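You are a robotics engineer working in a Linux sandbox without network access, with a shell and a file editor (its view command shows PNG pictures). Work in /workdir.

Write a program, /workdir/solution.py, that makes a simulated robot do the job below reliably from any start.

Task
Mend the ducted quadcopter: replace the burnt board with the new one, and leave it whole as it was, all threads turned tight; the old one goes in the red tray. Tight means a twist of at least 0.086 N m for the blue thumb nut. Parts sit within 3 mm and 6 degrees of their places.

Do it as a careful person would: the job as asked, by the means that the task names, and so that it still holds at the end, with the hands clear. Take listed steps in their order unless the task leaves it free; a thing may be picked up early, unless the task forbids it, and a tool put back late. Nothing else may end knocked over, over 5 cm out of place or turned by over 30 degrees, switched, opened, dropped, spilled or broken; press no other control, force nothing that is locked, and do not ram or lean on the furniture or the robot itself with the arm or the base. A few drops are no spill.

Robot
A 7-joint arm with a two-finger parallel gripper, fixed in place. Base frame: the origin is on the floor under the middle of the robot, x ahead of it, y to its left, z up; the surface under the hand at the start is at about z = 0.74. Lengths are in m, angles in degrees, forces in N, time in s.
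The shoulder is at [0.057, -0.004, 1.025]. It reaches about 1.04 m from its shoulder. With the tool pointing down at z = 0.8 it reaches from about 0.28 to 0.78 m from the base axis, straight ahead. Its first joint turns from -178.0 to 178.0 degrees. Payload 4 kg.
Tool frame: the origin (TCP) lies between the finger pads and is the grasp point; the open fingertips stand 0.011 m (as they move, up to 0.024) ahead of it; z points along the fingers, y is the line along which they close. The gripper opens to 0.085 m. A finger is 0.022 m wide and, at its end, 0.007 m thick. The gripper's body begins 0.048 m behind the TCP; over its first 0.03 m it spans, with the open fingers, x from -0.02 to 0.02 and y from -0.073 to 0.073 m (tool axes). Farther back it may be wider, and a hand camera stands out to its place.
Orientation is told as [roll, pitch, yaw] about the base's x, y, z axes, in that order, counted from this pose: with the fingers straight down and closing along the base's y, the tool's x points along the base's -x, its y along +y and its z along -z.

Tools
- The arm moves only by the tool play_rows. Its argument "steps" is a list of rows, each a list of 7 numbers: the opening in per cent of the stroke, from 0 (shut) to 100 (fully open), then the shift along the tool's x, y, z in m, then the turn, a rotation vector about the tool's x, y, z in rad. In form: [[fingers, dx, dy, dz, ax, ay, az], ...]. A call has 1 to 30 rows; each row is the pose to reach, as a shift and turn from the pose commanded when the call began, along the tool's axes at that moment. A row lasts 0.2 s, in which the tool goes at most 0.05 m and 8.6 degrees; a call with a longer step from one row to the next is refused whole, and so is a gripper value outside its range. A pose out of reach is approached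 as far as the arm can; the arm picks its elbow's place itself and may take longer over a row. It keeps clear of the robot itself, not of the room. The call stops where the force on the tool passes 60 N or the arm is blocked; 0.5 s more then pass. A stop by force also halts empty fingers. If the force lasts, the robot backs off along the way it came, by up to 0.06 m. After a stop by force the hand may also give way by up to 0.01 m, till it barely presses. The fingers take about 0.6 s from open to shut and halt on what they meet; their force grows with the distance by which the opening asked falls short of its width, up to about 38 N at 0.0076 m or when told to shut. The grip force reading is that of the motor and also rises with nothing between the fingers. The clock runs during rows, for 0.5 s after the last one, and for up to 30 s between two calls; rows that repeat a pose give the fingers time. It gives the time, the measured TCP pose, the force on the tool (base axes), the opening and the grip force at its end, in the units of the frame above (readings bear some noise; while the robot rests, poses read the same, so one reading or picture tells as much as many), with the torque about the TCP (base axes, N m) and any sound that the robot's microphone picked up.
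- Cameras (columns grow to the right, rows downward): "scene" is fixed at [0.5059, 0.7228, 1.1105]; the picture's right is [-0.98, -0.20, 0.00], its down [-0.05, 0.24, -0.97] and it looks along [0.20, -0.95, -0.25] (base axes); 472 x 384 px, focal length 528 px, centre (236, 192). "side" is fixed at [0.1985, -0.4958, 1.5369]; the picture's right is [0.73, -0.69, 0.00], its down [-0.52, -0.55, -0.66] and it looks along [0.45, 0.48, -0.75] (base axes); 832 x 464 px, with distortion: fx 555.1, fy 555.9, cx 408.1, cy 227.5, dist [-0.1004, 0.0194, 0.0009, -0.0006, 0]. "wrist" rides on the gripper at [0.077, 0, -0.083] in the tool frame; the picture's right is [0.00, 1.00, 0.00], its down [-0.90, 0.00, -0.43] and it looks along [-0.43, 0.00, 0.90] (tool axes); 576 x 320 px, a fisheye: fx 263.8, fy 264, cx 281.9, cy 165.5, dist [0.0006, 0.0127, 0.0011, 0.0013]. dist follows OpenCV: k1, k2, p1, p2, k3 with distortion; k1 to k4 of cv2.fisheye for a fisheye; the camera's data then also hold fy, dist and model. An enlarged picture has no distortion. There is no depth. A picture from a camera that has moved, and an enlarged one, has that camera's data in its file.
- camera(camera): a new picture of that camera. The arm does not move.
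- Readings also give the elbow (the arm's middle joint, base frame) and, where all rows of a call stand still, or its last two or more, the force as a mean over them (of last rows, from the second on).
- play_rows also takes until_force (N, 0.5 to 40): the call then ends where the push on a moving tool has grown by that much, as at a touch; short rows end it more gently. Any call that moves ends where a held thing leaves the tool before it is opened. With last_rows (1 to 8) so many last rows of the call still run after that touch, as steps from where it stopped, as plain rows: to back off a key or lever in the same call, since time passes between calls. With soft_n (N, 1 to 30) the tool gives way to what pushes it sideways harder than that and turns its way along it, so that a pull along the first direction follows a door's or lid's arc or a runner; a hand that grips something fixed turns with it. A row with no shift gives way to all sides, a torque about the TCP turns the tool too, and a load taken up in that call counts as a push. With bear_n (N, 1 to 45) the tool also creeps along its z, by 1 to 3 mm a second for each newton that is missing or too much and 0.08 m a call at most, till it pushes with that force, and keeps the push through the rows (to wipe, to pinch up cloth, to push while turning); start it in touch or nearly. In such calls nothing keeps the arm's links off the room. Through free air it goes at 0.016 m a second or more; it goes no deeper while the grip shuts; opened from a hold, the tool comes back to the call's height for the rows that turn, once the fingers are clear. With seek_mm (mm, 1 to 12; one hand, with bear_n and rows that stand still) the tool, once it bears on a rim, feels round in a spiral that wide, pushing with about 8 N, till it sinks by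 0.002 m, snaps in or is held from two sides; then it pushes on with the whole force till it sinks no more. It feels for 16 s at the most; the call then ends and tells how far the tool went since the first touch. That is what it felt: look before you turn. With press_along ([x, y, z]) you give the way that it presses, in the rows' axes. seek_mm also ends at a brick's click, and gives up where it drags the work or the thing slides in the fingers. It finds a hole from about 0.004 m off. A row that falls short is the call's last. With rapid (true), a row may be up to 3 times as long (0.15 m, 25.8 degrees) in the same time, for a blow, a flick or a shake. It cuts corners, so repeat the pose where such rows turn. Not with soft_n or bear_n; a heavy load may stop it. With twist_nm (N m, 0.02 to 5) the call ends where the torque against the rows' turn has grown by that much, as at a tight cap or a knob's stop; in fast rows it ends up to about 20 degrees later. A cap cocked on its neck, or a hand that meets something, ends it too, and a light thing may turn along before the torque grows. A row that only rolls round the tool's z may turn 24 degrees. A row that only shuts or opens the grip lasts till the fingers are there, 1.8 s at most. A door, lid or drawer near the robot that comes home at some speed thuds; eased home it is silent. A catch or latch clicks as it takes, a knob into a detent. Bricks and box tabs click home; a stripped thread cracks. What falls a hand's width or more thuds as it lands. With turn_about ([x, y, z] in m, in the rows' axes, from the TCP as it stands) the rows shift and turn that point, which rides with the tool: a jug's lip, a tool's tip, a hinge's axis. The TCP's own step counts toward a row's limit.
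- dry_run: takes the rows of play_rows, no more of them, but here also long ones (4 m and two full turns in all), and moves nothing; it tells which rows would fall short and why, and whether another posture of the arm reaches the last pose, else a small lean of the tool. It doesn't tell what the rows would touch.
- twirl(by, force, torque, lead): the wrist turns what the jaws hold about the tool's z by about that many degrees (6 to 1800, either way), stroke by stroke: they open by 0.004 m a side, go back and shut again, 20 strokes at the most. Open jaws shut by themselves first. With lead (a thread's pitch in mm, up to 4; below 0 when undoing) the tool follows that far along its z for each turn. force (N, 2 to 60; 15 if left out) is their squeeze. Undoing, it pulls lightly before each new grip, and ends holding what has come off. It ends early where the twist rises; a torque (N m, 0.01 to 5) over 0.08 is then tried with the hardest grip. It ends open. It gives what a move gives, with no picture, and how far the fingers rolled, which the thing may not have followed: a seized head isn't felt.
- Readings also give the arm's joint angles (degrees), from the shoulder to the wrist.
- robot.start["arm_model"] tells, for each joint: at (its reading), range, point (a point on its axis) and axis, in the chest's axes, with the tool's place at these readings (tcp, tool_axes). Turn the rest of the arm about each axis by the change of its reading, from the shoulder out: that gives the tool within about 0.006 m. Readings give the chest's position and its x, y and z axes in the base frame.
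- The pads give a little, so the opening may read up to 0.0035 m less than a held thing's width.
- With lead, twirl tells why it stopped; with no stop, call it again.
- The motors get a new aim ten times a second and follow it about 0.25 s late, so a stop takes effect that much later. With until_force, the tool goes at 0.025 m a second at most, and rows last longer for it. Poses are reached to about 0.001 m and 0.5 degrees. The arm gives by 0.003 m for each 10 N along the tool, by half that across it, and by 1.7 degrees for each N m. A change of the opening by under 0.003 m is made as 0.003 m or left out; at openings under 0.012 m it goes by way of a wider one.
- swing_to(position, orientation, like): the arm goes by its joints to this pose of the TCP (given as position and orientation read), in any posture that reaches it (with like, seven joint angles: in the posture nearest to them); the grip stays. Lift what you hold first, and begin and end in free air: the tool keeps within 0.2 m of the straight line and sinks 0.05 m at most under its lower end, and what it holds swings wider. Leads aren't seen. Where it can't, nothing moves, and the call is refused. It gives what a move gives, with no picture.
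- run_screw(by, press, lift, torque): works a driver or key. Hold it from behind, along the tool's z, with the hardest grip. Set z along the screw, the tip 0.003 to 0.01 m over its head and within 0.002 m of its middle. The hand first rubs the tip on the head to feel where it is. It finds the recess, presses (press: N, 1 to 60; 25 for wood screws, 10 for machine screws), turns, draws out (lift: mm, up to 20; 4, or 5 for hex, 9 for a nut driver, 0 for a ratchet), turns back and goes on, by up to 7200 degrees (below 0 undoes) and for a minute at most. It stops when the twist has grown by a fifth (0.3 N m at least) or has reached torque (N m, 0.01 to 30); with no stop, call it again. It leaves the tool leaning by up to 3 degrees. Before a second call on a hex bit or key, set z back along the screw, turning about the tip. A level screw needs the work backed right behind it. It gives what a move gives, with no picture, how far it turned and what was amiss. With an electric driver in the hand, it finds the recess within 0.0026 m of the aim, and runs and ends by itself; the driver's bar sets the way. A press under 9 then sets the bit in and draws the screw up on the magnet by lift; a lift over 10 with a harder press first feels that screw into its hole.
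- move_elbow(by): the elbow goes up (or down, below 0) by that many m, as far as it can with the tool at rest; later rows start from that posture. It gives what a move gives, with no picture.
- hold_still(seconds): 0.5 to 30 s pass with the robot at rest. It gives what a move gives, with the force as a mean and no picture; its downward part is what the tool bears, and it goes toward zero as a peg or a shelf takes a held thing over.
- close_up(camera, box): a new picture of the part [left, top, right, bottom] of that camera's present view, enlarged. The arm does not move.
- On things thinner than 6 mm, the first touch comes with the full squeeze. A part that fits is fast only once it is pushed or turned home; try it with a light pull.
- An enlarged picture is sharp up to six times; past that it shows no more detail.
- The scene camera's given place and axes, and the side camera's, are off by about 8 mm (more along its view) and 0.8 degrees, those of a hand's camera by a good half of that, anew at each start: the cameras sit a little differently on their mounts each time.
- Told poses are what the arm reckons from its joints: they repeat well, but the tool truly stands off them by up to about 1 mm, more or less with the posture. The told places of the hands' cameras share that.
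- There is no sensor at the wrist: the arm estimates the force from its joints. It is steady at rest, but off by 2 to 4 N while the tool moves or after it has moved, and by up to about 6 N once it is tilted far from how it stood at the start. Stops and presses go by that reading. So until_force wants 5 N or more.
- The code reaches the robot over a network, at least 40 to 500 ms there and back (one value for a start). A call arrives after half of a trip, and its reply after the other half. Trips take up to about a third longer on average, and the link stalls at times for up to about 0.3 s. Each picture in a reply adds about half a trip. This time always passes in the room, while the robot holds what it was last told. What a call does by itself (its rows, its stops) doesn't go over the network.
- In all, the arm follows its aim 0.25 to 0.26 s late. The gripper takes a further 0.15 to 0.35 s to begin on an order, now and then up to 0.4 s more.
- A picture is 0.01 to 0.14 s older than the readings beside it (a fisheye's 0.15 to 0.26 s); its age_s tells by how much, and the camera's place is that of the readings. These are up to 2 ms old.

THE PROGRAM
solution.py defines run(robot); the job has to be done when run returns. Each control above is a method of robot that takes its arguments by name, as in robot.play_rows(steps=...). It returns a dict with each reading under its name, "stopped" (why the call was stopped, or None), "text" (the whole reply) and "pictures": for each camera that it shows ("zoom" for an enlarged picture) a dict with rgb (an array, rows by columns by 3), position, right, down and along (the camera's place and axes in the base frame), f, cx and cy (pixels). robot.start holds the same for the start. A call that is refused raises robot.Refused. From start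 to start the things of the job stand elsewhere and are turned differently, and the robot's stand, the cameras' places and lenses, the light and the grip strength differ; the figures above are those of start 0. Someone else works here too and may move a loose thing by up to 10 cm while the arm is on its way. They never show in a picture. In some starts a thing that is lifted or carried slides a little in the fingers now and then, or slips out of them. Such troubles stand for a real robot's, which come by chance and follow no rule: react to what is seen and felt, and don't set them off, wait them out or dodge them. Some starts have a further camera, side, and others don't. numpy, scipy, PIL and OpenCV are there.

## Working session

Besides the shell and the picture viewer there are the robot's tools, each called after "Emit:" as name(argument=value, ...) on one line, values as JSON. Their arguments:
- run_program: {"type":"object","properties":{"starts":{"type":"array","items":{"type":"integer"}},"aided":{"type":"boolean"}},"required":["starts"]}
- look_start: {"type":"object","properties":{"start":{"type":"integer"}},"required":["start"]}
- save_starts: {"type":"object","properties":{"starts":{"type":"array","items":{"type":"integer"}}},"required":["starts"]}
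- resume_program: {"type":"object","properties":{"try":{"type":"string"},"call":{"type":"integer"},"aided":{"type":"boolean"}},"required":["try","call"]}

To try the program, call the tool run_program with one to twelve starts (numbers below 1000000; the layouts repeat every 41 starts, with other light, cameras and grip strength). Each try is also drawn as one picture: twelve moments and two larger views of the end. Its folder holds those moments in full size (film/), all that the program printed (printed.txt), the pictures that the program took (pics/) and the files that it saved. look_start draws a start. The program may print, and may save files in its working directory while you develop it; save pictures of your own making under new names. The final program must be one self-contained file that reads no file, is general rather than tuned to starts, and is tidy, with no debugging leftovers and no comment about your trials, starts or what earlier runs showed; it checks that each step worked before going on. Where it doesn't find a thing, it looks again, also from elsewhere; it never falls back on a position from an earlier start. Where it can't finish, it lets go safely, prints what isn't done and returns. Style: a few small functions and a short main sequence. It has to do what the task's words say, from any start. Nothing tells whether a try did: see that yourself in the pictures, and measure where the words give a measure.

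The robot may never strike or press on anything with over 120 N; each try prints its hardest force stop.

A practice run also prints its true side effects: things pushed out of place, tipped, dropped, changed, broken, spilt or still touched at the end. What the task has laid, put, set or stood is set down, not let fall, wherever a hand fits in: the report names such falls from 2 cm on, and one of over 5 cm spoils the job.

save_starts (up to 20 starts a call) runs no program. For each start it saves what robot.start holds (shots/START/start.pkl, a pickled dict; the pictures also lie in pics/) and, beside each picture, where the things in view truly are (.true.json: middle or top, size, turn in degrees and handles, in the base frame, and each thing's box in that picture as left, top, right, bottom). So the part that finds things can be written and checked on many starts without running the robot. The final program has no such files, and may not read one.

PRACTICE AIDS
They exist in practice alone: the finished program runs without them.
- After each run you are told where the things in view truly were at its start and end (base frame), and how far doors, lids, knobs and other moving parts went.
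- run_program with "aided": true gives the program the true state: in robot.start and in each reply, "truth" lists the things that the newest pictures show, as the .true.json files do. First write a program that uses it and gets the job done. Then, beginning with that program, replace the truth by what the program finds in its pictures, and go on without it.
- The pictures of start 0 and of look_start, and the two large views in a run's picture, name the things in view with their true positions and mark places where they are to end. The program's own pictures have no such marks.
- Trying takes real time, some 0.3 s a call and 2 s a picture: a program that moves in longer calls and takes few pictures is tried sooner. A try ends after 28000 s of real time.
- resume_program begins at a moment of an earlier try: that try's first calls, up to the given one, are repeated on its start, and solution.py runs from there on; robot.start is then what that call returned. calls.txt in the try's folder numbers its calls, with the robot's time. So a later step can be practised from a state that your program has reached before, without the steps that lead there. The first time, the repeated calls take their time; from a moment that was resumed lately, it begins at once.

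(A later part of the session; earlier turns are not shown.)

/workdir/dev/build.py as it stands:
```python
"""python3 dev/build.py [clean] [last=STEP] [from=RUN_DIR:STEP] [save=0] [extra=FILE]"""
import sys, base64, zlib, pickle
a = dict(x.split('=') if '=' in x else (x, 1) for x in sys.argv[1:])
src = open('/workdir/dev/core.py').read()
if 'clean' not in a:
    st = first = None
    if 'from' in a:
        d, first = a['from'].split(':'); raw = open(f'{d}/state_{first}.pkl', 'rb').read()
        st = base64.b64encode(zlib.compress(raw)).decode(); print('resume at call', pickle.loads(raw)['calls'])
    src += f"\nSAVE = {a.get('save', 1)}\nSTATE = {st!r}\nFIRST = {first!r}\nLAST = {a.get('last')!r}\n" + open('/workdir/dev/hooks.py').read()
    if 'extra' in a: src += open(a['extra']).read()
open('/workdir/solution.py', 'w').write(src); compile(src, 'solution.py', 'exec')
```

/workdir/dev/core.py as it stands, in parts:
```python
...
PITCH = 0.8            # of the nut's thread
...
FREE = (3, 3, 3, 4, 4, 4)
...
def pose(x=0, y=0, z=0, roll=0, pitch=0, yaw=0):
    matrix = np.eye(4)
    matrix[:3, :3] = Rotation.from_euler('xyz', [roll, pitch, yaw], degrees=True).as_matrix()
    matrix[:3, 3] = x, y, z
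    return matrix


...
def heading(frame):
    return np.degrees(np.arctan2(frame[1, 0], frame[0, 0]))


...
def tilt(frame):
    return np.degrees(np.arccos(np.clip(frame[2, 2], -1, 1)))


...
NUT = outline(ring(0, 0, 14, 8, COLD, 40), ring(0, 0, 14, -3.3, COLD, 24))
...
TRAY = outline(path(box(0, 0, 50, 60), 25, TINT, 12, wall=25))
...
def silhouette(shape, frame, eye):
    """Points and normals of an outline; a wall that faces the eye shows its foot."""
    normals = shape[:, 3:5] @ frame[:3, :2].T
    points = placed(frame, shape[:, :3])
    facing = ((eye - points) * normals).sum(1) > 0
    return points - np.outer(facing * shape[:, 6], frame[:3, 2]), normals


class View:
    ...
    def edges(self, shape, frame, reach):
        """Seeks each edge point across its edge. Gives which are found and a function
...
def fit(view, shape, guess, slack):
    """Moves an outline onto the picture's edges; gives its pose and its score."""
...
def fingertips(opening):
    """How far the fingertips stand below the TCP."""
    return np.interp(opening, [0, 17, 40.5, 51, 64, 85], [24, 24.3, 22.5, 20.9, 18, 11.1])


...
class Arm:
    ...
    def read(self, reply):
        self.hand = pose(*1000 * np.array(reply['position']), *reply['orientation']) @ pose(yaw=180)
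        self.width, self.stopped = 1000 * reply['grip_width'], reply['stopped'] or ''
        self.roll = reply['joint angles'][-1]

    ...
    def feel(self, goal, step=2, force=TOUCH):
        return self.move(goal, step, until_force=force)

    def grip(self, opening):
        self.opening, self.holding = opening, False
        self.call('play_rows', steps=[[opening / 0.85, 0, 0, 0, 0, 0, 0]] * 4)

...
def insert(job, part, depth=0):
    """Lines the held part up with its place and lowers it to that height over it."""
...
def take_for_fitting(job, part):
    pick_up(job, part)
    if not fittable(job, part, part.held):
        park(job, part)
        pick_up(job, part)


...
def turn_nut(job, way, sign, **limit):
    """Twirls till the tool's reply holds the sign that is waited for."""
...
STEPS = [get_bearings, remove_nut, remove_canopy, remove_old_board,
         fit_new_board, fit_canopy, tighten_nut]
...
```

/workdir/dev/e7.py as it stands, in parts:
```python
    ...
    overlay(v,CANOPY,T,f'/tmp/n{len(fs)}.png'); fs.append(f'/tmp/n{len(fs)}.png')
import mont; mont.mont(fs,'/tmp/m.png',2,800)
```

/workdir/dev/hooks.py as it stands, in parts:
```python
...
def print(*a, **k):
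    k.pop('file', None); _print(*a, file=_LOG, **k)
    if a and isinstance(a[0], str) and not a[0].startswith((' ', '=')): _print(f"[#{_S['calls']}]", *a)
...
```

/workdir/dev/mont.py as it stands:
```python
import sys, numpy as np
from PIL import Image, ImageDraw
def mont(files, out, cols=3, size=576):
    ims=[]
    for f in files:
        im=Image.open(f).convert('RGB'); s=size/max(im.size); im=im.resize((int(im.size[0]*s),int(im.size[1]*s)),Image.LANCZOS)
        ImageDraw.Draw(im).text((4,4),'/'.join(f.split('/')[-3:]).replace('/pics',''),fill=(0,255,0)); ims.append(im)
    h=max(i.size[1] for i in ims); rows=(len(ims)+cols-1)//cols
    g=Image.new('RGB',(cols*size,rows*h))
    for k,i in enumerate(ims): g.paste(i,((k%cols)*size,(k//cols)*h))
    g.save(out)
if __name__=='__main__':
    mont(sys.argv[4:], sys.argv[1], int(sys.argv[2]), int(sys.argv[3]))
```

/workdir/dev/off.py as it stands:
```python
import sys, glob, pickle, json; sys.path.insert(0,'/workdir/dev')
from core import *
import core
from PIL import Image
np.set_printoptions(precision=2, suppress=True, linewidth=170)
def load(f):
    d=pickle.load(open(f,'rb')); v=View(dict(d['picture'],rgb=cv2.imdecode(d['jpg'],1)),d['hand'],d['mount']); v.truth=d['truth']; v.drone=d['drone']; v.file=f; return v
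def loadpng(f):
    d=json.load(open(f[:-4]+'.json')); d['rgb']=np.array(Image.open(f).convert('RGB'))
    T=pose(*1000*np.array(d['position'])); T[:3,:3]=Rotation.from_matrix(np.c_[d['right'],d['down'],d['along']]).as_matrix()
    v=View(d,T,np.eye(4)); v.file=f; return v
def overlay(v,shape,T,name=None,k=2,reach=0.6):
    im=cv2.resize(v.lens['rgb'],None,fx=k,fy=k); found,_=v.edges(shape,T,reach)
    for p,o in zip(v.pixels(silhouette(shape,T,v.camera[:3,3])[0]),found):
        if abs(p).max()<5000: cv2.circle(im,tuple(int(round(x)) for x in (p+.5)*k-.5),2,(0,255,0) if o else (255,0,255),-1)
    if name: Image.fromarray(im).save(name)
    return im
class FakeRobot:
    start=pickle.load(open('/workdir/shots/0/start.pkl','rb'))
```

```bash
cd /workdir; f() { grep -v "^    fit" | cut -c1-190; }; sed -n '/#83 t/,/#118 t/p' runs/014_start19/log.txt | f; grep "mount change" runs/014_start*/log.txt | cut -c1-150
```

```text
  #83 t327 play_rows {'n': 4, 'g': 48} -> [ -10.07 -150.61   67.64   -0.1    -0.1    90.37] F[-2.3, -2.5, -1.4] w48.1 j7 91
   burnt board NOT seen  {'centre': [0.603, -0.07, 0.744], 'yaw': -91.0, 'tilt': 0, 'foot_top_z': [0.74, 0.749]}
   burnt board seen [602.29 -69.59 739.55   0.     0.    -0.24] {'centre': [0.603, -0.07, 0.744], 'yaw': -91.0, 'tilt': 0, 'foot_top_z': [0.74, 0.749]}
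   grasp burnt board [  0.   -17.53  24.98  -0.     9.   -90.  ] clear 5.6 reach 156.7 twist -82
  #87 t333 play_rows {'n': 22, 'g': 48} -> [  -8.19 -136.52   68.84    0.      8.1   -69.03] F[-2.5, -3.1, -0.1] w48.1 j7 -42
  #88 t334 play_rows {'n': 3, 'g': 48} -> [  -8.59 -136.02   67.64    0.      9.    -90.73] F[-0.5, -0.5, -0.2] w48.1 j7 -58
  #89 t335 play_rows {'n': 4, 'g': 48} -> [  -8.69 -136.12   67.54    0.      9.1   -90.53] F[-0.4, -0.7, -0.2] w48.1 j7 -58
   burnt board seen [602.51 -69.93 739.76   0.     0.    -0.27] {'centre': [0.603, -0.07, 0.744], 'yaw': -91.0, 'tilt': 0, 'foot_top_z': [0.74, 0.749]}
  #91 t339 play_rows {'until_force': 7, 'n': 13, 'g': 48} -> [  -8.63 -125.32    6.74   -0.1     9.1   -90.53] F[-0.6, 0.4, -0.2] w48.1 j7 -56
   burnt board seen [602.21 -69.36 739.51   0.     0.    -0.26] {'centre': [0.603, -0.07, 0.744], 'yaw': -91.0, 'tilt': 0, 'foot_top_z': [0.74, 0.749]}
  #93 t340 play_rows {'until_force': 7, 'n': 4, 'g': 48} -> [  -8.62 -123.52  -10.76    0.2     8.6   -90.53] F[-2.2, -0.6, -0.3] w48.1 j7 -56
  #94 t342 play_rows {'until_force': 7, 'n': 6, 'g': 48} -> [  -8.8  -120.82  -21.36    0.      9.1   -90.53] F[-1.9, -1.8, -2.2] w48.1 j7 -55
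  #95 t344 play_rows {'n': 4, 'g': 0} -> [  -8.2  -120.72  -21.46    0.      9.1   -90.53] F[-1.7, -1.0, -2.5] w40.1 j7 -56
  #96 t345 play_rows {'n': 6, 'g': 0} -> [  -8.8  -120.52   -8.46    0.2     8.6   -90.63] F[-1.9, -1.1, -10.2] w40.1 j7 -56
   held [-11.82  -0.18 -29.78 -16.8   -0.84  90.36] was [-13.17  -0.35 -28.02  -9.1   -0.01  89.94] 
  #98 t347 play_rows {'n': 3, 'g': 0} -> [  -8.57 -133.22   70.64    0.      9.1   -90.63] F[-2.3, -0.3, -0.8] w40.1 j7 -58
  #99 t350 play_rows {'n': 13, 'g': 0} -> [  11.75 -251.74   67.94   -0.8    16.8    -0.13] F[-1.6, -0.6, -1.7] w40.1 j7 21
   tray NOT seen  {'top': [0.57, -0.215, 0.743], 'yaw': -90.0}
   tray seen [ 568.29 -214.94  737.94    3.42   -0.72    0.4 ] {'top': [0.57, -0.215, 0.743], 'yaw': -90.0}
  #103 t352 play_rows {'n': 1, 'g': 0} -> [   2.55 -252.98   67.74    2.7    16.3     1.17] F[-1.7, -0.7, -1.6] w40.1 j7 23
   tray seen [ 566.64 -215.35  737.73    0.      0.      0.3 ] {'top': [0.57, -0.215, 0.743], 'yaw': -90.0}
  #105 t352 play_rows {'n': 1, 'g': 0} -> [   0.58 -247.37   68.54   -0.9    16.4     0.07] F[-1.9, -1.3, -0.8] w40.1 j7 21
  #106 t356 play_rows {'until_force': 7, 'n': 16, 'g': 0} -> [ -25.63 -247.82   -7.36   -1.     16.9    -0.03] F[-0.6, -1.8, -1.1] w40.1 j7 20
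   held [-11.82  -0.18 -29.78 -16.8   -0.84  90.36] was [-11.82  -0.18 -29.78 -16.8   -0.84  90.36] NOT seen
  #108 t358 play_rows {'until_force': 7, 'n': 12, 'g': 0} -> [ -25.03 -248.13   -7.96   -1.     16.9    -0.03] F[-1.4, -2.6, 0.4] w40.1 j7 20
      > stopped in row 4: the force on the tool changed by as much as was asked; the commanded pose now lies on the row's line, as far along as the tool got
  #109 t359 play_rows {'n': 3, 'g': 0} -> [  -1.92 -246.16   67.64   -1.     16.9    -0.03] F[-1.3, -0.8, -3.1] w40.1 j7 20
  #110 t360 play_rows {'n': 1, 'g': 0} -> [   2.98 -247.39   68.14   -1.     16.9    -0.03] F[-2.2, 0.0, -0.5] w40.1 j7 20
   tray seen [ 567.22 -215.33  737.52    0.      0.      0.35] {'top': [0.57, -0.215, 0.743], 'yaw': -90.0}
  #112 t364 play_rows {'until_force': 7, 'n': 16, 'g': 0} -> [ -23.93 -248.33   -6.86   -1.     16.9    -0.03] F[-1.4, -2.0, -1.7] w40.1 j7 20
   held [-11.82  -0.18 -29.78 -16.8   -0.84  90.36] was [-11.82  -0.18 -29.78 -16.8   -0.84  90.36] NOT seen
  #114 t366 play_rows {'until_force': 7, 'n': 12, 'g': 0} -> [ -23.53 -248.93  -10.46   -1.     16.9    -0.03] F[-0.3, -2.6, -2.5] w40.1 j7 20
      > stopped in row 7: the force on the tool changed by as much as was asked; the commanded pose now lies on the row's line, as far along as the tool got
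remove_old_board: the burnt board does not go into the tray
  #115 t367 play_rows {'n': 3, 'g': 0} -> [  -0.52 -247.27   68.84   -1.1    16.8    -0.03] F[-3.5, -2.0, -3.4] w40.1 j7 20
  #116 t370 play_rows {'n': 13, 'g': 0} -> [-185.1    21.29   67.84   -0.9    16.6   -34.03] F[-1.2, -0.2, -0.5] w40.1 j7 -24
  #117 t374 play_rows {'until_force': 7, 'n': 17, 'g': 0} -> [-208.82   35.32  -10.76   -0.9    16.8   -34.03] F[-1.6, -0.2, -1.9] w40.1 j7 -21
   held [ -9.82  -0.08 -32.13 -27.64  -1.17  90.3 ] was [-11.82  -0.18 -29.78 -16.8   -0.84  90.36] 
  #119 t377 play_rows {'until_force': 7, 'n': 13, 'g': 0} -> [-205.83   32.91  -20.86   -1.2    25.3   -34.23] F[-0.6, -1.5, -0.2] w40.1 j7 -18
      > stopped in row 11: the force on the tool changed by as much as was asked; the commanded pose now lies on the row's line, as far along as the tool got
  #120 t379 play_rows {'n': 4, 'g': 48} -> [-205.93   33.11  -20.96   -1.2    25.3   -34.23] F[-0.5, -1.3, -0.2] w48.5 j7 -18
  #121 t381 play_rows {'n': 7, 'g': 48} -> [-170.55   11.41   68.04   -1.2    25.2   -34.23] F[-2.8, -1.1, -1.4] w48.5 j7 -21
  #122 t382 play_rows {'n': 4, 'g': 56} -> [-170.65   11.51   67.94   -1.2    25.2   -34.23] F[-3.1, -1.0, -1.3] w56.4 j7 -21
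  #123 t383 play_rows {'n': 1, 'g': 56} -> [-170.65   11.51   67.94   -1.2    25.2   -34.23] F[-3.2, -1.1, -1.3] w56.4 j7 -21
   grasp burnt board [ 0.    0.   23.54  0.    0.    0.  ] clear 24.3 reach 373.3 twist 45
  #124 t386 play_rows {'n': 13, 'g': 56} -> [-225.06   45.52   67.74   -0.1     0.     56.07] F[-1.6, 0.9, -0.8] w56.4 j7 33
  #125 t388 play_rows {'n': 4, 'g': 48} -> [-225.06   45.42   67.74   -0.1     0.     56.07] F[-1.6, 0.9, -0.7] w48.5 j7 33
   burnt board seen [385.16  77.91 739.7    0.     0.    56.5 ] {'centre': [0.385, 0.078, 0.744], 'yaw': -34.0, 'tilt': 0, 'foot_top_z': [0.74, 0.749]}
  #127 t391 play_rows {'until_force': 7, 'n': 13, 'g': 48} -> [-224.56   45.11    5.64    0.      0.     56.07] F[-2.8, -0.7, -0.6] w48.5 j7 30
   burnt board seen [385.29  77.91 739.27   0.     0.    56.48] {'centre': [0.385, 0.078, 0.744], 'yaw': -34.0, 'tilt': 0, 'foot_top_z': [0.74, 0.749]}
  #129 t393 play_rows {'until_force': 7, 'n': 4, 'g': 48} -> [-225.26   45.02  -11.36    0.      0.1    55.97] F[-1.7, 0.3, -0.9] w48.5 j7 28
  #130 t395 play_rows {'until_force': 7, 'n': 7, 'g': 48} -> [-224.16   45.71  -23.56    0.      0.     56.57] F[-2.7, 0.9, -2.1] w48.5 j7 28
  #131 t397 play_rows {'n': 4, 'g': 0} -> [-224.16   45.61  -23.46    0.      0.     56.57] F[-2.8, 0.9, -2.1] w40.1 j7 28
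  #132 t398 play_rows {'n': 6, 'g': 0} -> [-223.96   45.41   -8.26    0.      0.     56.57] F[-0.9, -0.6, -2.0] w40.1 j7 29
   held [ -0.6   -0.28 -23.3    0.04  -0.11   0.67] was [ -0.5    0.05 -23.83   0.     0.    -0.42] 
  #134 t400 play_rows {'n': 3, 'g': 0} -> [-223.76   45.01   69.14    0.      0.     56.57] F[-2.9, -1.2, -1.5] w40.1 j7 34
  #135 t403 play_rows {'n': 14, 'g': 0} -> [ -44.63 -249.11   66.44    0.4     0.3    -0.33] F[-2.1, 0.2, 0.7] w40.1 j7 24
  #136 t404 play_rows {'n': 1, 'g': 0} -> [ -43.33 -248.92   67.64   -0.3     0.1     0.17] F[-2.5, -1.1, -0.3] w40.1 j7 24
   tray seen [ 567.25 -214.9   737.91    0.      0.      0.31] {'top': [0.57, -0.215, 0.743], 'yaw': -90.0}
  #138 t408 play_rows {'until_force': 7, 'n': 16, 'g': 0} -> [ -43.43 -247.82   -8.46   -0.3     0.1     0.17] F[-2.2, -0.1, 0.6] w40.1 j7 24
   held [ -0.41  -0.25 -25.01   0.06  -0.63   0.39] was [ -0.6   -0.28 -23.3    0.04  -0.11   0.67] 
  #140 t411 play_rows {'until_force': 7, 'n': 11, 'g': 0} -> [ -42.43 -248.83  -17.36    0.1     0.3    -0.13] F[-1.0, -1.5, -1.1] w40.1 j7 24
      > stopped in row 11: the force on the tool changed by as much as was asked; the commanded pose now lies on the row's line, as far along as the tool got
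  #141 t413 play_rows {'n': 4, 'g': 48} -> [ -42.93 -248.82  -17.36    0.1     0.3    -0.13] F[-0.9, -1.2, -1.7] w48.8 j7 24
  #142 t415 play_rows {'n': 6, 'g': 48} -> [ -42.93 -248.82   67.64   -0.      0.3    -0.13] F[-1.2, -1.0, -1.2] w48.8 j7 24
===== fit_new_board after call 142 cpu 9
   grasp new board [ 0.    0.   23.54  0.    0.    0.  ] clear 14.1 reach 370.8 twist 36
  #143 t418 play_rows {'n': 15, 'g': 48} -> [-169.13  102.9    69.84   -2.5   -12.6    54.17] F[-1.1, -0.3, -0.2] w48.8 j7 33
  #144 t420 play_rows {'n': 4, 'g': 48} -> [-168.93  102.6    69.44   -2.4   -12.6    54.07] F[-1.0, -0.4, -0.3] w48.8 j7 33
   new board seen [460.12 153.19 745.66  -3.92 -13.72  54.39] {'centre': [0.459, 0.153, 0.75], 'yaw': -37.0, 'tilt': 14, 'foot_top_z': [0.74, 0.761]}
  #146 t423 play_rows {'until_force': 7, 'n': 13, 'g': 48} -> [-159.58  112.45    9.94   -3.7   -13.8    53.97] F[-2.4, -0.7, -0.9] w48.8 j7 29
   new board seen [460.14 152.98 746.17  -3.84 -13.84  54.43] {'centre': [0.459, 0.153, 0.75], 'yaw': -37.0, 'tilt': 14, 'foot_top_z': [0.74, 0.761]}
  #148 t424 play_rows {'until_force': 7, 'n': 4, 'g': 48} -> [-155.67  114.12   -6.16   -4.2   -13.6    54.07] F[-4.6, -2.3, -2.1] w48.8 j7 28
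  #149 t426 play_rows {'until_force': 7, 'n': 6, 'g': 48} -> [-154.15  116.51  -17.26   -3.8   -14.     53.97] F[-2.6, -0.8, -2.0] w48.8 j7 29
  #150 t428 play_rows {'n': 4, 'g': 0} -> [-154.25  116.52  -17.16   -3.8   -14.     53.97] F[-2.6, -0.9, -1.9] w40.1 j7 28
  #151 t430 play_rows {'n': 6, 'g': 0} -> [-153.85  116.61   -1.36   -3.8   -14.     53.97] F[-3.5, -2.4, -1.7] w40.1 j7 29
   held [ -0.09  -0.25 -24.15   0.05   0.2    0.23] was [ -0.11  -0.53 -24.    -0.01   0.15   0.14] 
  #153 t431 play_rows {'n': 3, 'g': 0} -> [-168.72  105.3    67.84   -3.8   -14.     53.97] F[-2.8, -2.1, -2.0] w40.1 j7 31
  #154 t433 play_rows {'n': 8, 'g': 0} -> [ 0.89  0.83 68.34  0.1  -0.4  -0.03] F[-3.7, -1.3, 0.4] w40.1 j7 -2
  #155 t435 play_rows {'n': 4, 'g': 0} -> [ 0.09  0.24 43.44  0.   -0.3  -0.43] F[-1.5, 0.4, -1.0] w40.1 j7 -2
   held [ -0.13  -0.25 -24.16   0.08   0.19   0.23] was [ -0.09  -0.25 -24.15   0.05   0.2    0.23] 
  #158 t436 play_rows {'n': 3, 'g': 0} -> [-0.3   0.25 38.85 -0.2   0.1   0.04] F[-1.1, 0.0, -1.1] w40.1 j7 -2
  #159 t440 play_rows {'until_force': 7, 'n': 17, 'g': 0} -> [ 0.4  -0.16 24.45  0.   -0.4  -0.46] F[-1.8, -0.9, 2.8] w40.1 j7 -2
  #160 t442 play_rows {'n': 4, 'g': 48} -> [ 0.2  -0.16 24.55  0.   -0.3  -0.46] F[-1.8, -0.8, -0.5] w48.8 j7 -2
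  #161 t443 play_rows {'n': 3, 'g': 48} -> [ 0.3   0.14 65.45  0.   -0.3  -0.46] F[-2.1, 0.5, -2.2] w48.8 j7 -2
   new board seen [610.38  34.14 786.99   0.     0.     0.18] {'centre': [0.61, 0.035, 0.791], 'yaw': -90.0, 'tilt': 0, 'foot_top_z': [0.787, 0.796]}
===== fit_canopy after call 163 cpu 9
   grasp canopy [ 0.    0.   24.96  0.    0.    0.  ] clear 47.8 reach 336.6 twist -0
  #164 t444 play_rows {'n': 1, 'g': 48} -> [ 0.33  0.26 67.87  0.   -0.3  -0.47] F[-2.5, 0.7, -2.1] w48.8 j7 -2
  #165 t447 play_rows {'n': 8, 'g': 48} -> [-188.76 -120.41   67.67   -0.     -0.3   -12.17] F[-1.7, -1.2, -0.3] w48.8 j7 6
  #166 t448 play_rows {'n': 4, 'g': 59} -> [-187.76 -120.52   68.27   -0.2    -0.1   -12.17] F[-1.9, 0.0, -0.7] w58.7 j7 5
   canopy seen [422.62 -87.42 738.29   0.     0.   -11.66] {'centre': [0.426, -0.088, 0.755], 'yaw': -102.0, 'tilt': 0, 'foot_top_z': [0.74, 0.77]}
  #168 t451 play_rows {'until_force': 7, 'n': 12, 'g': 59} -> [-188.46 -120.41    7.77   -0.2     0.    -12.27] F[-0.6, -1.2, -1.0] w58.7 j7 6
   canopy seen [422.62 -87.03 738.54   0.     0.   -11.91] {'centre': [0.426, -0.088, 0.755], 'yaw': -102.0, 'tilt': 0, 'foot_top_z': [0.74, 0.77]}
  #170 t453 play_rows {'until_force': 7, 'n': 4, 'g': 59} -> [-188.16 -120.91  -11.13    0.2     0.3   -12.27] F[-2.3, -1.0, -0.6] w58.7 j7 7
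  #171 t455 play_rows {'until_force': 7, 'n': 7, 'g': 59} -> [-187.56 -120.52  -23.53    0.1    -0.4   -12.27] F[-2.9, -0.8, -2.0] w58.7 j7 7
  #172 t457 play_rows {'n': 4, 'g': 0} -> [-187.56 -120.42  -23.43    0.1    -0.4   -12.27] F[-3.0, -1.3, -1.1] w50.3 j7 7
  #173 t458 play_rows {'n': 6, 'g': 0} -> [-187.75 -119.92   -7.43    0.1    -0.4   -12.27] F[-2.7, -0.3, 0.1] w50.3 j7 7
   held [ -0.48  -0.11 -24.8   -0.08   0.39   0.21] was [ -0.76  -0.1  -24.96  -0.1    0.4   -0.01] 
  #175 t460 play_rows {'n': 3, 'g': 0} -> [-187.96 -120.41   68.17    0.1    -0.4   -12.27] F[-3.2, -1.2, -1.6] w50.3 j7 6
  #176 t462 play_rows {'n': 8, 'g': 0} -> [-0.46  0.97 66.87  0.2  -0.4   0.13] F[-1.3, -2.1, -2.6] w50.3 j7 -2
  #177 t463 play_rows {'n': 3, 'g': 0} -> [-0.07  0.06 44.47  0.1  -0.2  -0.37] F[-1.5, -0.9, -1.3] w50.3 j7 -2
   held [ -0.15  -0.17 -24.37   0.03   0.37   0.01] was [ -0.48  -0.11 -24.8   -0.08   0.39   0.21] 
  #180 t465 play_rows {'n': 3, 'g': 0} -> [ 0.1   0.07 38.09  0.1  -0.1   0.09] F[-3.2, -0.6, -1.3] w50.3 j7 -2
  #181 t468 play_rows {'until_force': 7, 'n': 16, 'g': 0} -> [ 0.21  0.37 23.49 -0.3  -0.4   0.09] F[-2.0, -2.1, 0.3] w50.3 j7 -2
  #182 t470 play_rows {'n': 4, 'g': 59} -> [ 0.1   0.17 23.09 -0.1  -0.8   0.09] F[-2.4, -2.0, 0.3] w58.3 j7 -2
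  #183 t471 play_rows {'n': 3, 'g': 59} -> [-0.6   0.17 68.09 -0.1  -0.8   0.09] F[-1.7, 1.2, -1.6] w58.3 j7 -2
   canopy seen [610.54  34.75 786.59   0.36  -2.72   0.95] {'centre': [0.613, 0.035, 0.802], 'yaw': -90.0, 'tilt': 0, 'foot_top_z': [0.787, 0.817]}
===== tighten_nut after call 185 cpu 10
   grasp nut [ 0.    0.   27.96  0.    0.    0.  ] clear 32.7 reach 320.2 twist 0
  #186 t473 play_rows {'n': 6, 'g': 59} -> [-159.23    1.08   68.48   -0.2     0.2     3.88] F[-3.3, -2.3, 0.8] w58.3 j7 -0
  #187 t475 play_rows {'n': 4, 'g': 26} -> [-158.64    0.07   68.68   -0.2     0.2     3.88] F[-2.9, -2.6, -0.1] w25.6 j7 -0
   nut seen [453.83  33.83 739.76   0.     0.     4.3 ] {'centre': [0.454, 0.034, 0.747], 'yaw': -108.0, 'tilt': 0, 'foot_top_z': [0.74, 0.754]}
  #189 t478 play_rows {'until_force': 7, 'n': 13, 'g': 26} -> [-155.13    1.25    6.98    0.     -0.2     3.88] F[-1.7, -0.2, -1.7] w25.6 j7 -0
   nut NOT seen  {'centre': [0.456, 0.088, 0.747], 'yaw': -106.0, 'tilt': 0, 'foot_top_z': [0.74, 0.754]}
   grasp nut [ 0.    0.   27.96  0.    0.    0.  ] clear 32.5 reach 316.3 twist 0
  #191 t480 play_rows {'n': 3, 'g': 26} -> [-155.63    1.45   69.28    0.     -0.3     3.88] F[-1.1, -1.8, -1.0] w25.6 j7 -0
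  #192 t481 play_rows {'n': 4, 'g': 26} -> [-155.33    1.15   68.68    0.     -0.2     3.88] F[-1.6, -1.6, -0.7] w25.6 j7 -0
   nut NOT seen  {'centre': [0.456, 0.088, 0.747], 'yaw': -106.0, 'tilt': 0, 'foot_top_z': [0.74, 0.754]}
   nut seen [454.71  88.1  738.82   0.     0.    10.93] {'centre': [0.456, 0.088, 0.747], 'yaw': -106.0, 'tilt': 0, 'foot_top_z': [0.74, 0.754]}
   grasp nut [ 0.    0.   27.96  0.    0.    0.  ] clear 31.2 reach 307.6 twist -0
  #196 t482 play_rows {'n': 2, 'g': 26} -> [-152.93   54.93   68.28   -0.2     0.3    10.48] F[-1.2, -1.2, -2.4] w25.6 j7 -3
  #197 t484 play_rows {'n': 4, 'g': 26} -> [-153.34   54.84   68.78   -0.1     0.2    10.48] F[-1.1, -1.2, -2.7] w25.6 j7 -3
   nut seen [455.14  88.03 738.82   0.     0.    10.93] {'centre': [0.456, 0.088, 0.747], 'yaw': -106.0, 'tilt': 0, 'foot_top_z': [0.74, 0.754]}
  #199 t487 play_rows {'until_force': 7, 'n': 13, 'g': 26} -> [-153.23   55.04    7.28   -0.     -0.2    10.38] F[-2.1, -0.8, -1.6] w25.6 j7 -3
   nut seen [455.56  88.12 738.82   0.     0.    10.93] {'centre': [0.456, 0.088, 0.747], 'yaw': -106.0, 'tilt': 0, 'foot_top_z': [0.74, 0.754]}
  #201 t488 play_rows {'until_force': 7, 'n': 3, 'g': 26} -> [-153.23   55.04   -6.72   -0.     -0.2    10.38] F[-1.7, 0.0, 1.0] w25.6 j7 -3
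  #202 t490 play_rows {'until_force': 7, 'n': 7, 'g': 26} -> [-151.94   54.33  -19.32   -0.1     0.3    10.48] F[-2.7, -1.3, 0.3] w25.6 j7 -3
  #203 t493 play_rows {'until_force': 7, 'n': 12, 'g': 26} -> [-153.34   54.84  -18.62   -0.2     0.4   -79.42] F[-1.3, -0.5, -0.1] w25.6 j7 -64
  #204 t495 play_rows {'n': 4, 'g': 0} -> [-152.63   55.13  -18.52   -0.2     0.5   -79.42] F[-2.2, -0.3, -0.3] w16.3 j7 -64
  #205 t497 play_rows {'n': 4, 'g': 26} -> [-152.63   55.13  -18.52   -0.2     0.5   -79.42] F[-2.2, -0.2, -0.4] w25.6 j7 -64
  #206 t500 play_rows {'until_force': 7, 'n': 12, 'g': 26} -> [-153.14   54.24  -18.52   -0.3     0.1    10.48] F[-2.0, 0.6, -0.2] w25.6 j7 -3
  #207 t502 play_rows {'n': 4, 'g': 0} -> [-153.04   54.33  -18.52   -0.3     0.1    10.38] F[-1.9, 0.1, 0.0] w16.3 j7 -3
  #208 t503 play_rows {'n': 6, 'g': 0} -> [-153.34   54.34   -2.82   -0.3     0.     10.38] F[-1.7, -0.8, -1.6] w16.3 j7 -3
   held [ -0.21  -0.23 -28.28   0.3   -0.1    0.13] was [  0.49   0.61 -28.28   0.3   -0.1    0.13] 
  #210 t505 play_rows {'n': 3, 'g': 0} -> [-153.64   54.54   68.28   -0.2     0.1    10.38] F[-2.6, -0.6, -1.8] w16.3 j7 -3
  #211 t507 play_rows {'n': 8, 'g': 0} -> [62.58  1.44 68.08  0.   -0.1   0.38] F[-3.1, -0.8, -1.4] w16.3 j7 -2
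  #212 t508 play_rows {'n': 3, 'g': 0} -> [62.67  0.14 48.18 -0.7   0.1  -0.12] F[-1.6, -1.5, -0.8] w16.3 j7 -2
   held [ -1.11  -0.3  -28.29   0.3   -0.1    0.13] was [ -0.21  -0.23 -28.28   0.3   -0.1    0.13] 
  #215 t509 play_rows {'n': 3, 'g': 0} -> [62.92  1.03 41.5  -0.2   0.3  -0.13] F[-1.4, -1.3, -1.1] w16.3 j7 -2
  #216 t511 play_rows {'until_force': 7, 'n': 7, 'g': 0} -> [63.62  0.63 37.8   0.   -0.3  -0.13] F[-2.3, -1.4, 2.5] w16.3 j7 -2
  #217 t574 twirl {'by': 1440, 'lead': 0.8, 'force': 25, 'torque': 0.12} -> [ 62.01   0.44  32.4    0.2    0.   178.97] F[-1.6, -1.5, 0.2] w25.6 j7 -162
      > fingers rolled: 900.0
      > strokes: 6
  #218 t646 twirl {'by': 1440, 'lead': 0.8, 'force': 25, 'torque': 0.12} -> [ 61.41   0.14  31.    -0.4   -0.4  178.97] F[-0.8, -3.5, -1.4] w25.6 j7 -162
      > fingers rolled: 900.0
      > strokes: 6
  #219 t694 twirl {'by': 1440, 'lead': 0.8, 'force': 25, 'torque': 0.12} -> [ 62.11  -0.06  30.5   -0.2    0.5  -39.63] F[-2.7, -0.5, -1.5] w25.6 j7 -38
      > fingers rolled: 373.0
      > strokes: 5
      > stopped: the twist at the wrist rose to the torque asked for
  #220 t696 play_rows {'n': 4, 'g': 26} -> [ 62.11  -0.06  30.5   -0.2    0.5  -39.63] F[-2.7, -0.3, -1.6] w25.6 j7 -38
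  #221 t697 play_rows {'n': 3, 'g': 26} -> [ 62.21   0.14  68.2   -0.2    0.5  -39.63] F[-0.5, -0.2, -0.6] w25.6 j7 -38
  #222 t699 play_rows {'n': 6, 'g': 26} -> [61.71 -0.06 67.1  -0.1   0.2   0.27] F[-2.1, -1.4, -0.8] w25.6 j7 -3
   nut seen [671.47  34.52 789.46   0.     0.     1.08] {'centre': [0.672, 0.035, 0.797], 'yaw': -152.0, 'tilt': 0, 'foot_top_z': [0.79, 0.804]}
  #225 t702 play_rows {'n': 9, 'g': 26} -> [-110.41   -3.84  253.64    0.    -15.2     1.62] F[-2.0, 0.1, 1.3] w25.6 j7 -2
The quadcopter is mended.
runs/014_start10/log.txt:   mount change [-3.03 -1.28  2.59 -0.35 -0.18 -0.26] drone [710.35  84.56 786.79   0.     0.     0.25]
runs/014_start11/log.txt:   mount change [ 2.3   2.01  4.5  -0.63  0.02  0.17] drone [659.93 -65.01 786.39   0.     0.    -0.08]
runs/014_start13/log.txt:   mount change [-1.8  -3.6   1.52 -0.17  0.05 -0.01] drone [660.56 -64.41 787.19   0.     0.    -0.09]
runs/014_start14/log.txt:   mount change [-1.31 -1.   -0.93  0.   -0.33 -0.11] drone [659.76  85.   786.79   0.     0.    -0.14]
runs/014_start15/log.txt:   mount change [-0.32  0.01  2.99 -0.67 -0.12  0.34] drone [659.7  -15.52 786.39   0.     0.    -0.63]
runs/014_start16/log.txt:   mount change [ 3.4   1.13 -6.07  0.03 -0.27 -0.25] drone [710.6   85.23 786.79   0.     0.     0.09]
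runs/014_start18/log.txt:   mount change [ 0.17  0.26 -3.16  0.1  -0.1   0.04] drone [659.41 -65.38 785.89   0.     0.     0.04]
runs/014_start19/log.txt:   mount change [-3.35 -1.19 -9.02  0.15  0.02 -0.36] drone [610.5   34.49 786.69   0.     0.     0.38]
runs/014_start27/log.txt:   mount change [-1.89 -2.43 -6.54 -0.17  0.32  0.23] drone [660.73 -65.52 785.69   0.     0.     0.16]
runs/014_start5/log.txt:   mount change [-0.55 -2.21 -5.05 -0.03 -0.18  0.09] drone [660.63 -15.12 786.79   0.     0.    -0.51]
runs/014_start7/log.txt:   mount change [ 0.6  -2.36  2.41 -0.61  0.26  0.2 ] drone [609.94  35.18 786.49   0.     0.     0.17]
runs/014_start8/log.txt:   mount change [ 0.11 -7.52 14.57  0.   -0.   -0.01] drone [710.18 -65.38 786.89   0.     0.    -0.28]
```

```bash
cd /workdir; cat > dev/x1.py <<'E'
def _nut(job):
    r = job.arm.robot.camera(camera='wrist'); t = [t for t in r.get('truth') or [] if 'nut' in t['name']]
    return {k: t[0].get(k) for k in ('centre', 'yaw', 'tilt')} if t else None
def tighten_nut(job):
    arm, nut = job.arm, job.nut
    take_for_fitting(job, nut)
    insert(job, nut, 5.5)
    arm.grip(nut.width + 8); nut.held = None
    print('released', _nut(job))
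    arm.feel(job.drone @ nut.place @ pose(z=5.3 + nut.tips + fingertips(nut.width)))
    turn_nut(job, 1, 'torque asked for', torque=0.09)
    print('0.09', _nut(job))
    def measure():
        arm.grip(0); r = arm.robot.hold_still(seconds=1); t0 = r['wrist_torque'][2]; out = []
        for k in range(7):
            arm.robot.play_rows(steps=[[0,0,0,0,0,0,0.0087*j] for j in (1,2,3,4)]); r = arm.robot.hold_still(seconds=0.7); arm.read(r)
            out.append((round(heading(arm.hand),1), r['wrist_torque'][2], (_nut(job) or {}).get('yaw')))
        print('slow', t0, out); arm.grip(nut.width + 8)
    measure()
    for T in (0.12, 0.12, 0.15, 0.18, 0.22, 0.27, 0.33, 0.4, 0.5):
        r = arm.robot.twirl(by=120, lead=PITCH, force=25, torque=T); arm.read(r)
        print(str(T), _nut(job), r['stopped'], [l for l in r['text'].split('\n') if 'rolled' in l or 'sound' in l or 'crack' in l])
STEPS[-1] = tighten_nut
E
python3 dev/build.py from=runs/014_start10:tighten_nut extra=dev/x1.py
```

```text
resume at call 126
```

Emit:
resume_program(try="runs/014_start10", call=126, aided=true)

```text
start 10: the program ran to its end; ended at 766 s after 71 calls; force stops 0; side effects: none; picture: runs/015_start10/film.png
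truly, at the start (base frame, m): new board middle [0.576, 0.322, 0.744], turned 8.0 degrees; orange canopy middle [0.713, 0.085, 0.802], turned -90.0 degrees; blue thumb nut middle [0.772, 0.085, 0.797], turned -90.0 degrees; red tray top [0.67, -0.165, 0.743], turned -90.0 degrees; red tray middle [0.67, -0.165, 0.752], turned -90.0 degrees
truly, at the end (base frame, m): new board middle [0.71, 0.085, 0.791], turned -90.0 degrees; orange canopy middle [0.713, 0.085, 0.802], turned -90.0 degrees; blue thumb nut middle [0.772, 0.085, 0.797], turned -132.0 degrees; burnt board middle [0.668, -0.165, 0.748], turned -90.0 degrees; red tray top [0.67, -0.165, 0.743], turned -90.0 degrees; red tray middle [0.67, -0.165, 0.752], turned -90.0 degrees; antistatic pad middle [0.66, 0.305, 0.744], turned -90.0 degrees
[#149] released {'centre': [0.772, 0.085, 0.802], 'yaw': -112.0, 'tilt': 0}
[#154] 0.09 {'centre': [0.772, 0.085, 0.797], 'yaw': -100.0, 'tilt': 0}
[#177] slow -0.05 [(np.float64(10.9), 0.05, -101.0), (np.float64(9.0), 0.05, -103.0), (np.float64(6.9), 0.02, -105.0), (np.float64(4.8), 0.1, -107.0), (np.float64(2.7), 0.07, -108.0), (np.float64(0.8), -0.07, -110.0), (np.float64(-1.1), 0.04, -112.0)]
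[#180] 0.12 {'centre': [0.772, 0.085, 0.797], 'yaw': -115.0, 'tilt': 0} the twist at the wrist rose to the torque asked for ['fingers rolled: 1.0']
[#182] 0.12 {'centre': [0.772, 0.085, 0.797], 'yaw': -117.0, 'tilt': 0} the twist at the wrist rose to the torque asked for ['fingers rolled: 2.0']
[#184] 0.15 {'centre': [0.772, 0.085, 0.797], 'yaw': -120.0, 'tilt': 0} the twist at the wrist rose to the torque asked for ['fingers rolled: 2.0']
[#186] 0.18 {'centre': [0.772, 0.085, 0.797], 'yaw': -123.0, 'tilt': 0} the twist at the wrist rose to the torque asked for ['fingers rolled: 2.0']
[#188] 0.22 {'centre': [0.772, 0.085, 0.797], 'yaw': -126.0, 'tilt': 0} the twist at the wrist rose to the torque asked for ['fingers rolled: 2.0']
[#190] 0.27 {'centre': [0.772, 0.085, 0.797], 'yaw': -128.0, 'tilt': 0} the twist at the wrist rose to the torque asked for ['fingers rolled: 44.0']
[#192] 0.33 {'centre': [0.772, 0.085, 0.797], 'yaw': -130.0, 'tilt': 0} None ['fingers rolled: 120.0']
[#194] 0.4 {'centre': [0.772, 0.085, 0.797], 'yaw': -131.0, 'tilt': 0} None ['fingers rolled: 120.0']
[#196] 0.5 {'centre': [0.772, 0.085, 0.797], 'yaw': -132.0, 'tilt': 0} None ['fingers rolled: 120.0']
[#197] The quadcopter is mended.
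```

```bash
cd /workdir/dev; cat > e8.py <<'E'
from off import *
import re
rows=[];tr=[]
for d in sorted(glob.glob('/workdir/runs/014_*')):
    L=open(d+'/log.txt').read().split('\n')
    for i,l in enumerate(L):
        m=re.match(r'    fit v(\d+) n(64|48) q(\S+) .* at \[(.*?)\]',l)
        if not m or float(m[3])<0.6 or L[i+1].startswith(f'    fit v{m[1]} '): continue
        v=load(f'{d}/v{int(m[1]):03d}.pkl'); T=v.drone@pose(*map(float,m[4].split()))
        t=[t for t in v.truth if ('nut' if m[2]=='64' else 'tray') in t['name']]
        if not t: continue
        if m[2]=='64':
            t=t[0]; c=np.array(t['centre'])*1000-[0,0,7]
            F,q=fit(v,NUT,T,np.array(FREE)); G,q2=fit(v,NUT,T,np.array((3,3,3,0,0,0)))
            rows.append(np.r_[(inv(v.hand)@T)[2,3],t['tilt'],tilt(F),F[:3,3]-c,G[:3,3]-c,T[:3,3]-c, 'held' in L[i+1]])
        else:
            c=np.array([x for x in t if 'top' in x][0]['top'])*1000 if any('top' in x for x in t) else np.array(t[0]['centre'])*1000
            T=pose(*c[:2],740,yaw=heading(T)); found,ms=v.edges(TRAY,T,3); r=np.full(48,np.nan); r[found]=ms(T)
            n=silhouette(TRAY,T,v.camera[:3,3])[0][:,2]<750
            tr.append((np.nanmedian(r[n]) if n.any() else np.nan,np.nanmedian(r[~n])))
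            if len(tr) in (1,2): overlay(v,TRAY,T,f'/tmp/n{len(tr)}.png',reach=3)
R=np.array(rows)
for name,m in (('held',R[:,-1]==1),('near',(R[:,-1]==0)&(R[:,0]>-70)),('mid',(R[:,0]<=-70)&(R[:,0]>-150)),('far',R[:,0]<=-150)):
    print(name,m.sum()); 
    if m.any(): print(' mean',R[m].mean(0)); print(' std ',R[m].std(0))
print(R[R[:,-1]==1][:,1:6].T.round(1))
print(np.array(tr).T.round(1))
import mont; mont.mont(['/tmp/n1.png','/tmp/n2.png'],'/tmp/m.png',2,600)
E
python3 e8.py 2>&1 | grep -v Warn
```

```text
held 37
 mean [-28.65   0.3    0.39   0.38  -0.13  -0.26   0.44  -0.13  -0.21  -0.04  -0.18  -0.79   1.  ]
 std  [0.89 0.46 0.27 0.6  0.48 0.57 0.56 0.46 0.59 1.27 0.49 1.3  0.  ]
near 24
 mean [-58.95   0.     0.31   0.61  -0.03   0.31   0.43  -0.04   0.11   0.13  -0.05  -0.4    0.  ]
 std  [5.53 0.   0.27 0.52 0.53 0.58 0.49 0.51 0.5  0.63 0.51 0.71 0.  ]
mid 16
 mean [-114.83    0.      0.37    0.52   -0.      0.82    0.35   -0.03    0.6     0.01   -0.     -0.3     0.  ]
 std  [0.67 0.   0.21 0.59 0.55 0.49 0.6  0.53 0.42 0.73 0.51 0.57 0.  ]
far 0
[[ 1.   0.   1.   0.   0.   0.   1.   0.   0.   1.   0.   0.   0.   0.   0.   0.   0.   0.   1.   0.   0.   0.   0.   1.   0.   1.   0.   0.   0.   1.   0.   1.   1.
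   0.   1.   0.   0. ]
 [ 0.1  0.2  0.5  0.4  0.2  0.4  1.1  0.4  0.4  0.3  0.3  0.2  0.9  0.3  0.2  0.1  0.3  0.4  0.7  0.5  0.4  0.2  0.5  0.1  0.2  0.9  0.1  0.2  0.1  1.   0.2  0.5  0.7
   0.3  0.7  0.1  0.2]
 [ 0.6  0.2  0.5  0.1  1.   0.6  1.4  1.4  1.7 -0.8 -0.3  0.1 -0.4 -0.   0.4  0.5  0.3 -0.1  0.4 -0.1  0.  -0.2 -0.4 -0.5 -0.4 -0.2  1.2  1.   1.2  0.9  1.2  0.4  0.1
   0.6  0.   0.7  0.9]
 [-0.6 -0.3 -0.6 -0.3 -0.2 -0.1  0.6  0.6  0.7  0.1  0.3 -0.1 -0.2  0.1  0.3  0.   0.6  0.8 -0.2 -0.2 -0.7 -0.7 -0.7 -0.5 -0.6 -0.6 -0.8 -1.2 -0.3 -0.   0.3 -0.3  0.2
   0.3 -0.1  0.1 -0.8]
 [-0.2 -0.4 -0.2 -0.8 -0.1 -0.7  0.9  0.5  1.  -0.5  0.3 -0.3 -0.9 -0.   0.2  0.2  0.6  0.2 -1.  -0.1  0.1 -1.1 -1.2 -1.5 -0.4  0.8 -0.7 -0.8 -0.7 -0.2 -0.2 -0.4 -0.4
  -0.4 -0.4 -0.3  0. ]]
[[ 1.6  2.1  2.2  1.4  1.8  1.5 -0.2  1.3  0.9  2.5  2.4 -0.8  1.7  2.4  1.9  0.9  2.5  2.8  1.5  2.3  1.6  2.7  2.1  1.3  1.5  0.5  2.   2.5  2.1  1.3]
 [ 1.   0.7  0.7  1.   1.3  0.7  0.5  0.8  1.4  0.7  1.1 -2.3  1.   0.9  0.8  0.6  1.2  0.7  0.9  1.2  1.2  0.7  0.4  1.8  0.9  1.7  0.3  1.   0.8  1.7]]
```

View /tmp/m.png

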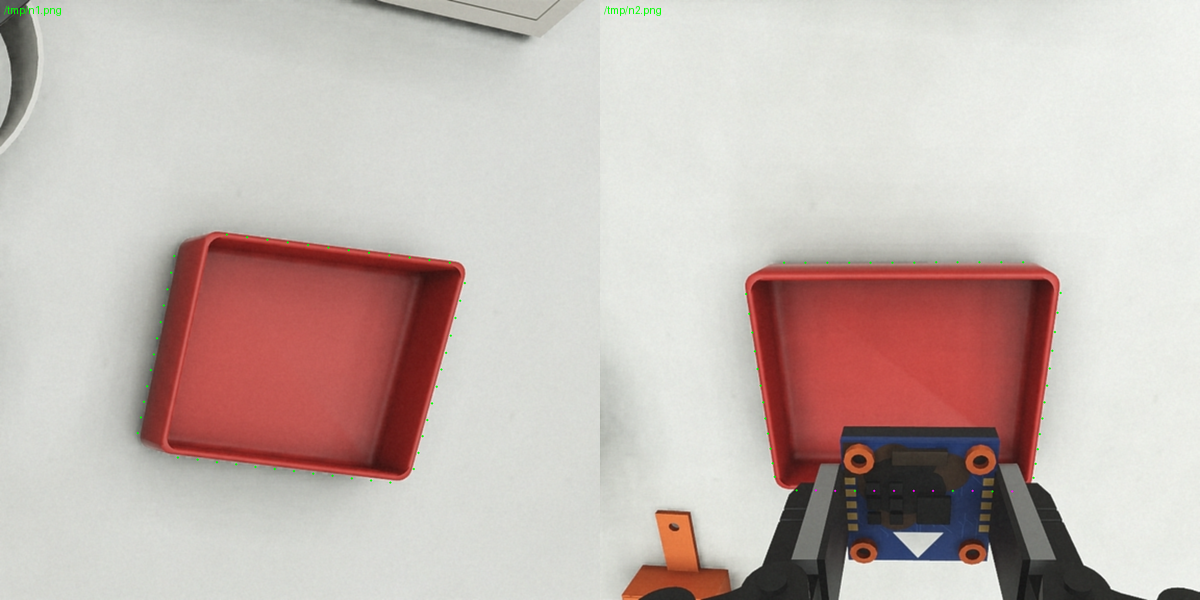

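```bash
cd /workdir; ls; ls dev; ls runs | tail -5; wc -l dev/*.py
```

```text
dev
pics
runs
shots
solution.py
start0
ba.py
ba2.py
base.py
build.py
cal0.pkl
cal1.pkl
cal2.pkl
chk.py
core.py
digest.py
e1.py
e2.py
e3.py
e4.py
e5.py
e6.py
e7.py
e8.py
geo.py
hooks.py
mont.py
off.py
x1.py
014_start27
014_start5
014_start7
014_start8
015_start10
   47 dev/ba.py
   32 dev/ba2.py
   57 dev/base.py
   12 dev/build.py
   15 dev/chk.py
  851 dev/core.py
   14 dev/digest.py
   21 dev/e1.py
   21 dev/e2.py
   42 dev/e3.py
   41 dev/e4.py
   16 dev/e5.py
    7 dev/e6.py
    6 dev/e7.py
   28 dev/e8.py
   67 dev/geo.py
   89 dev/hooks.py
   13 dev/mont.py
   19 dev/off.py
   23 dev/x1.py
 1421 total
```

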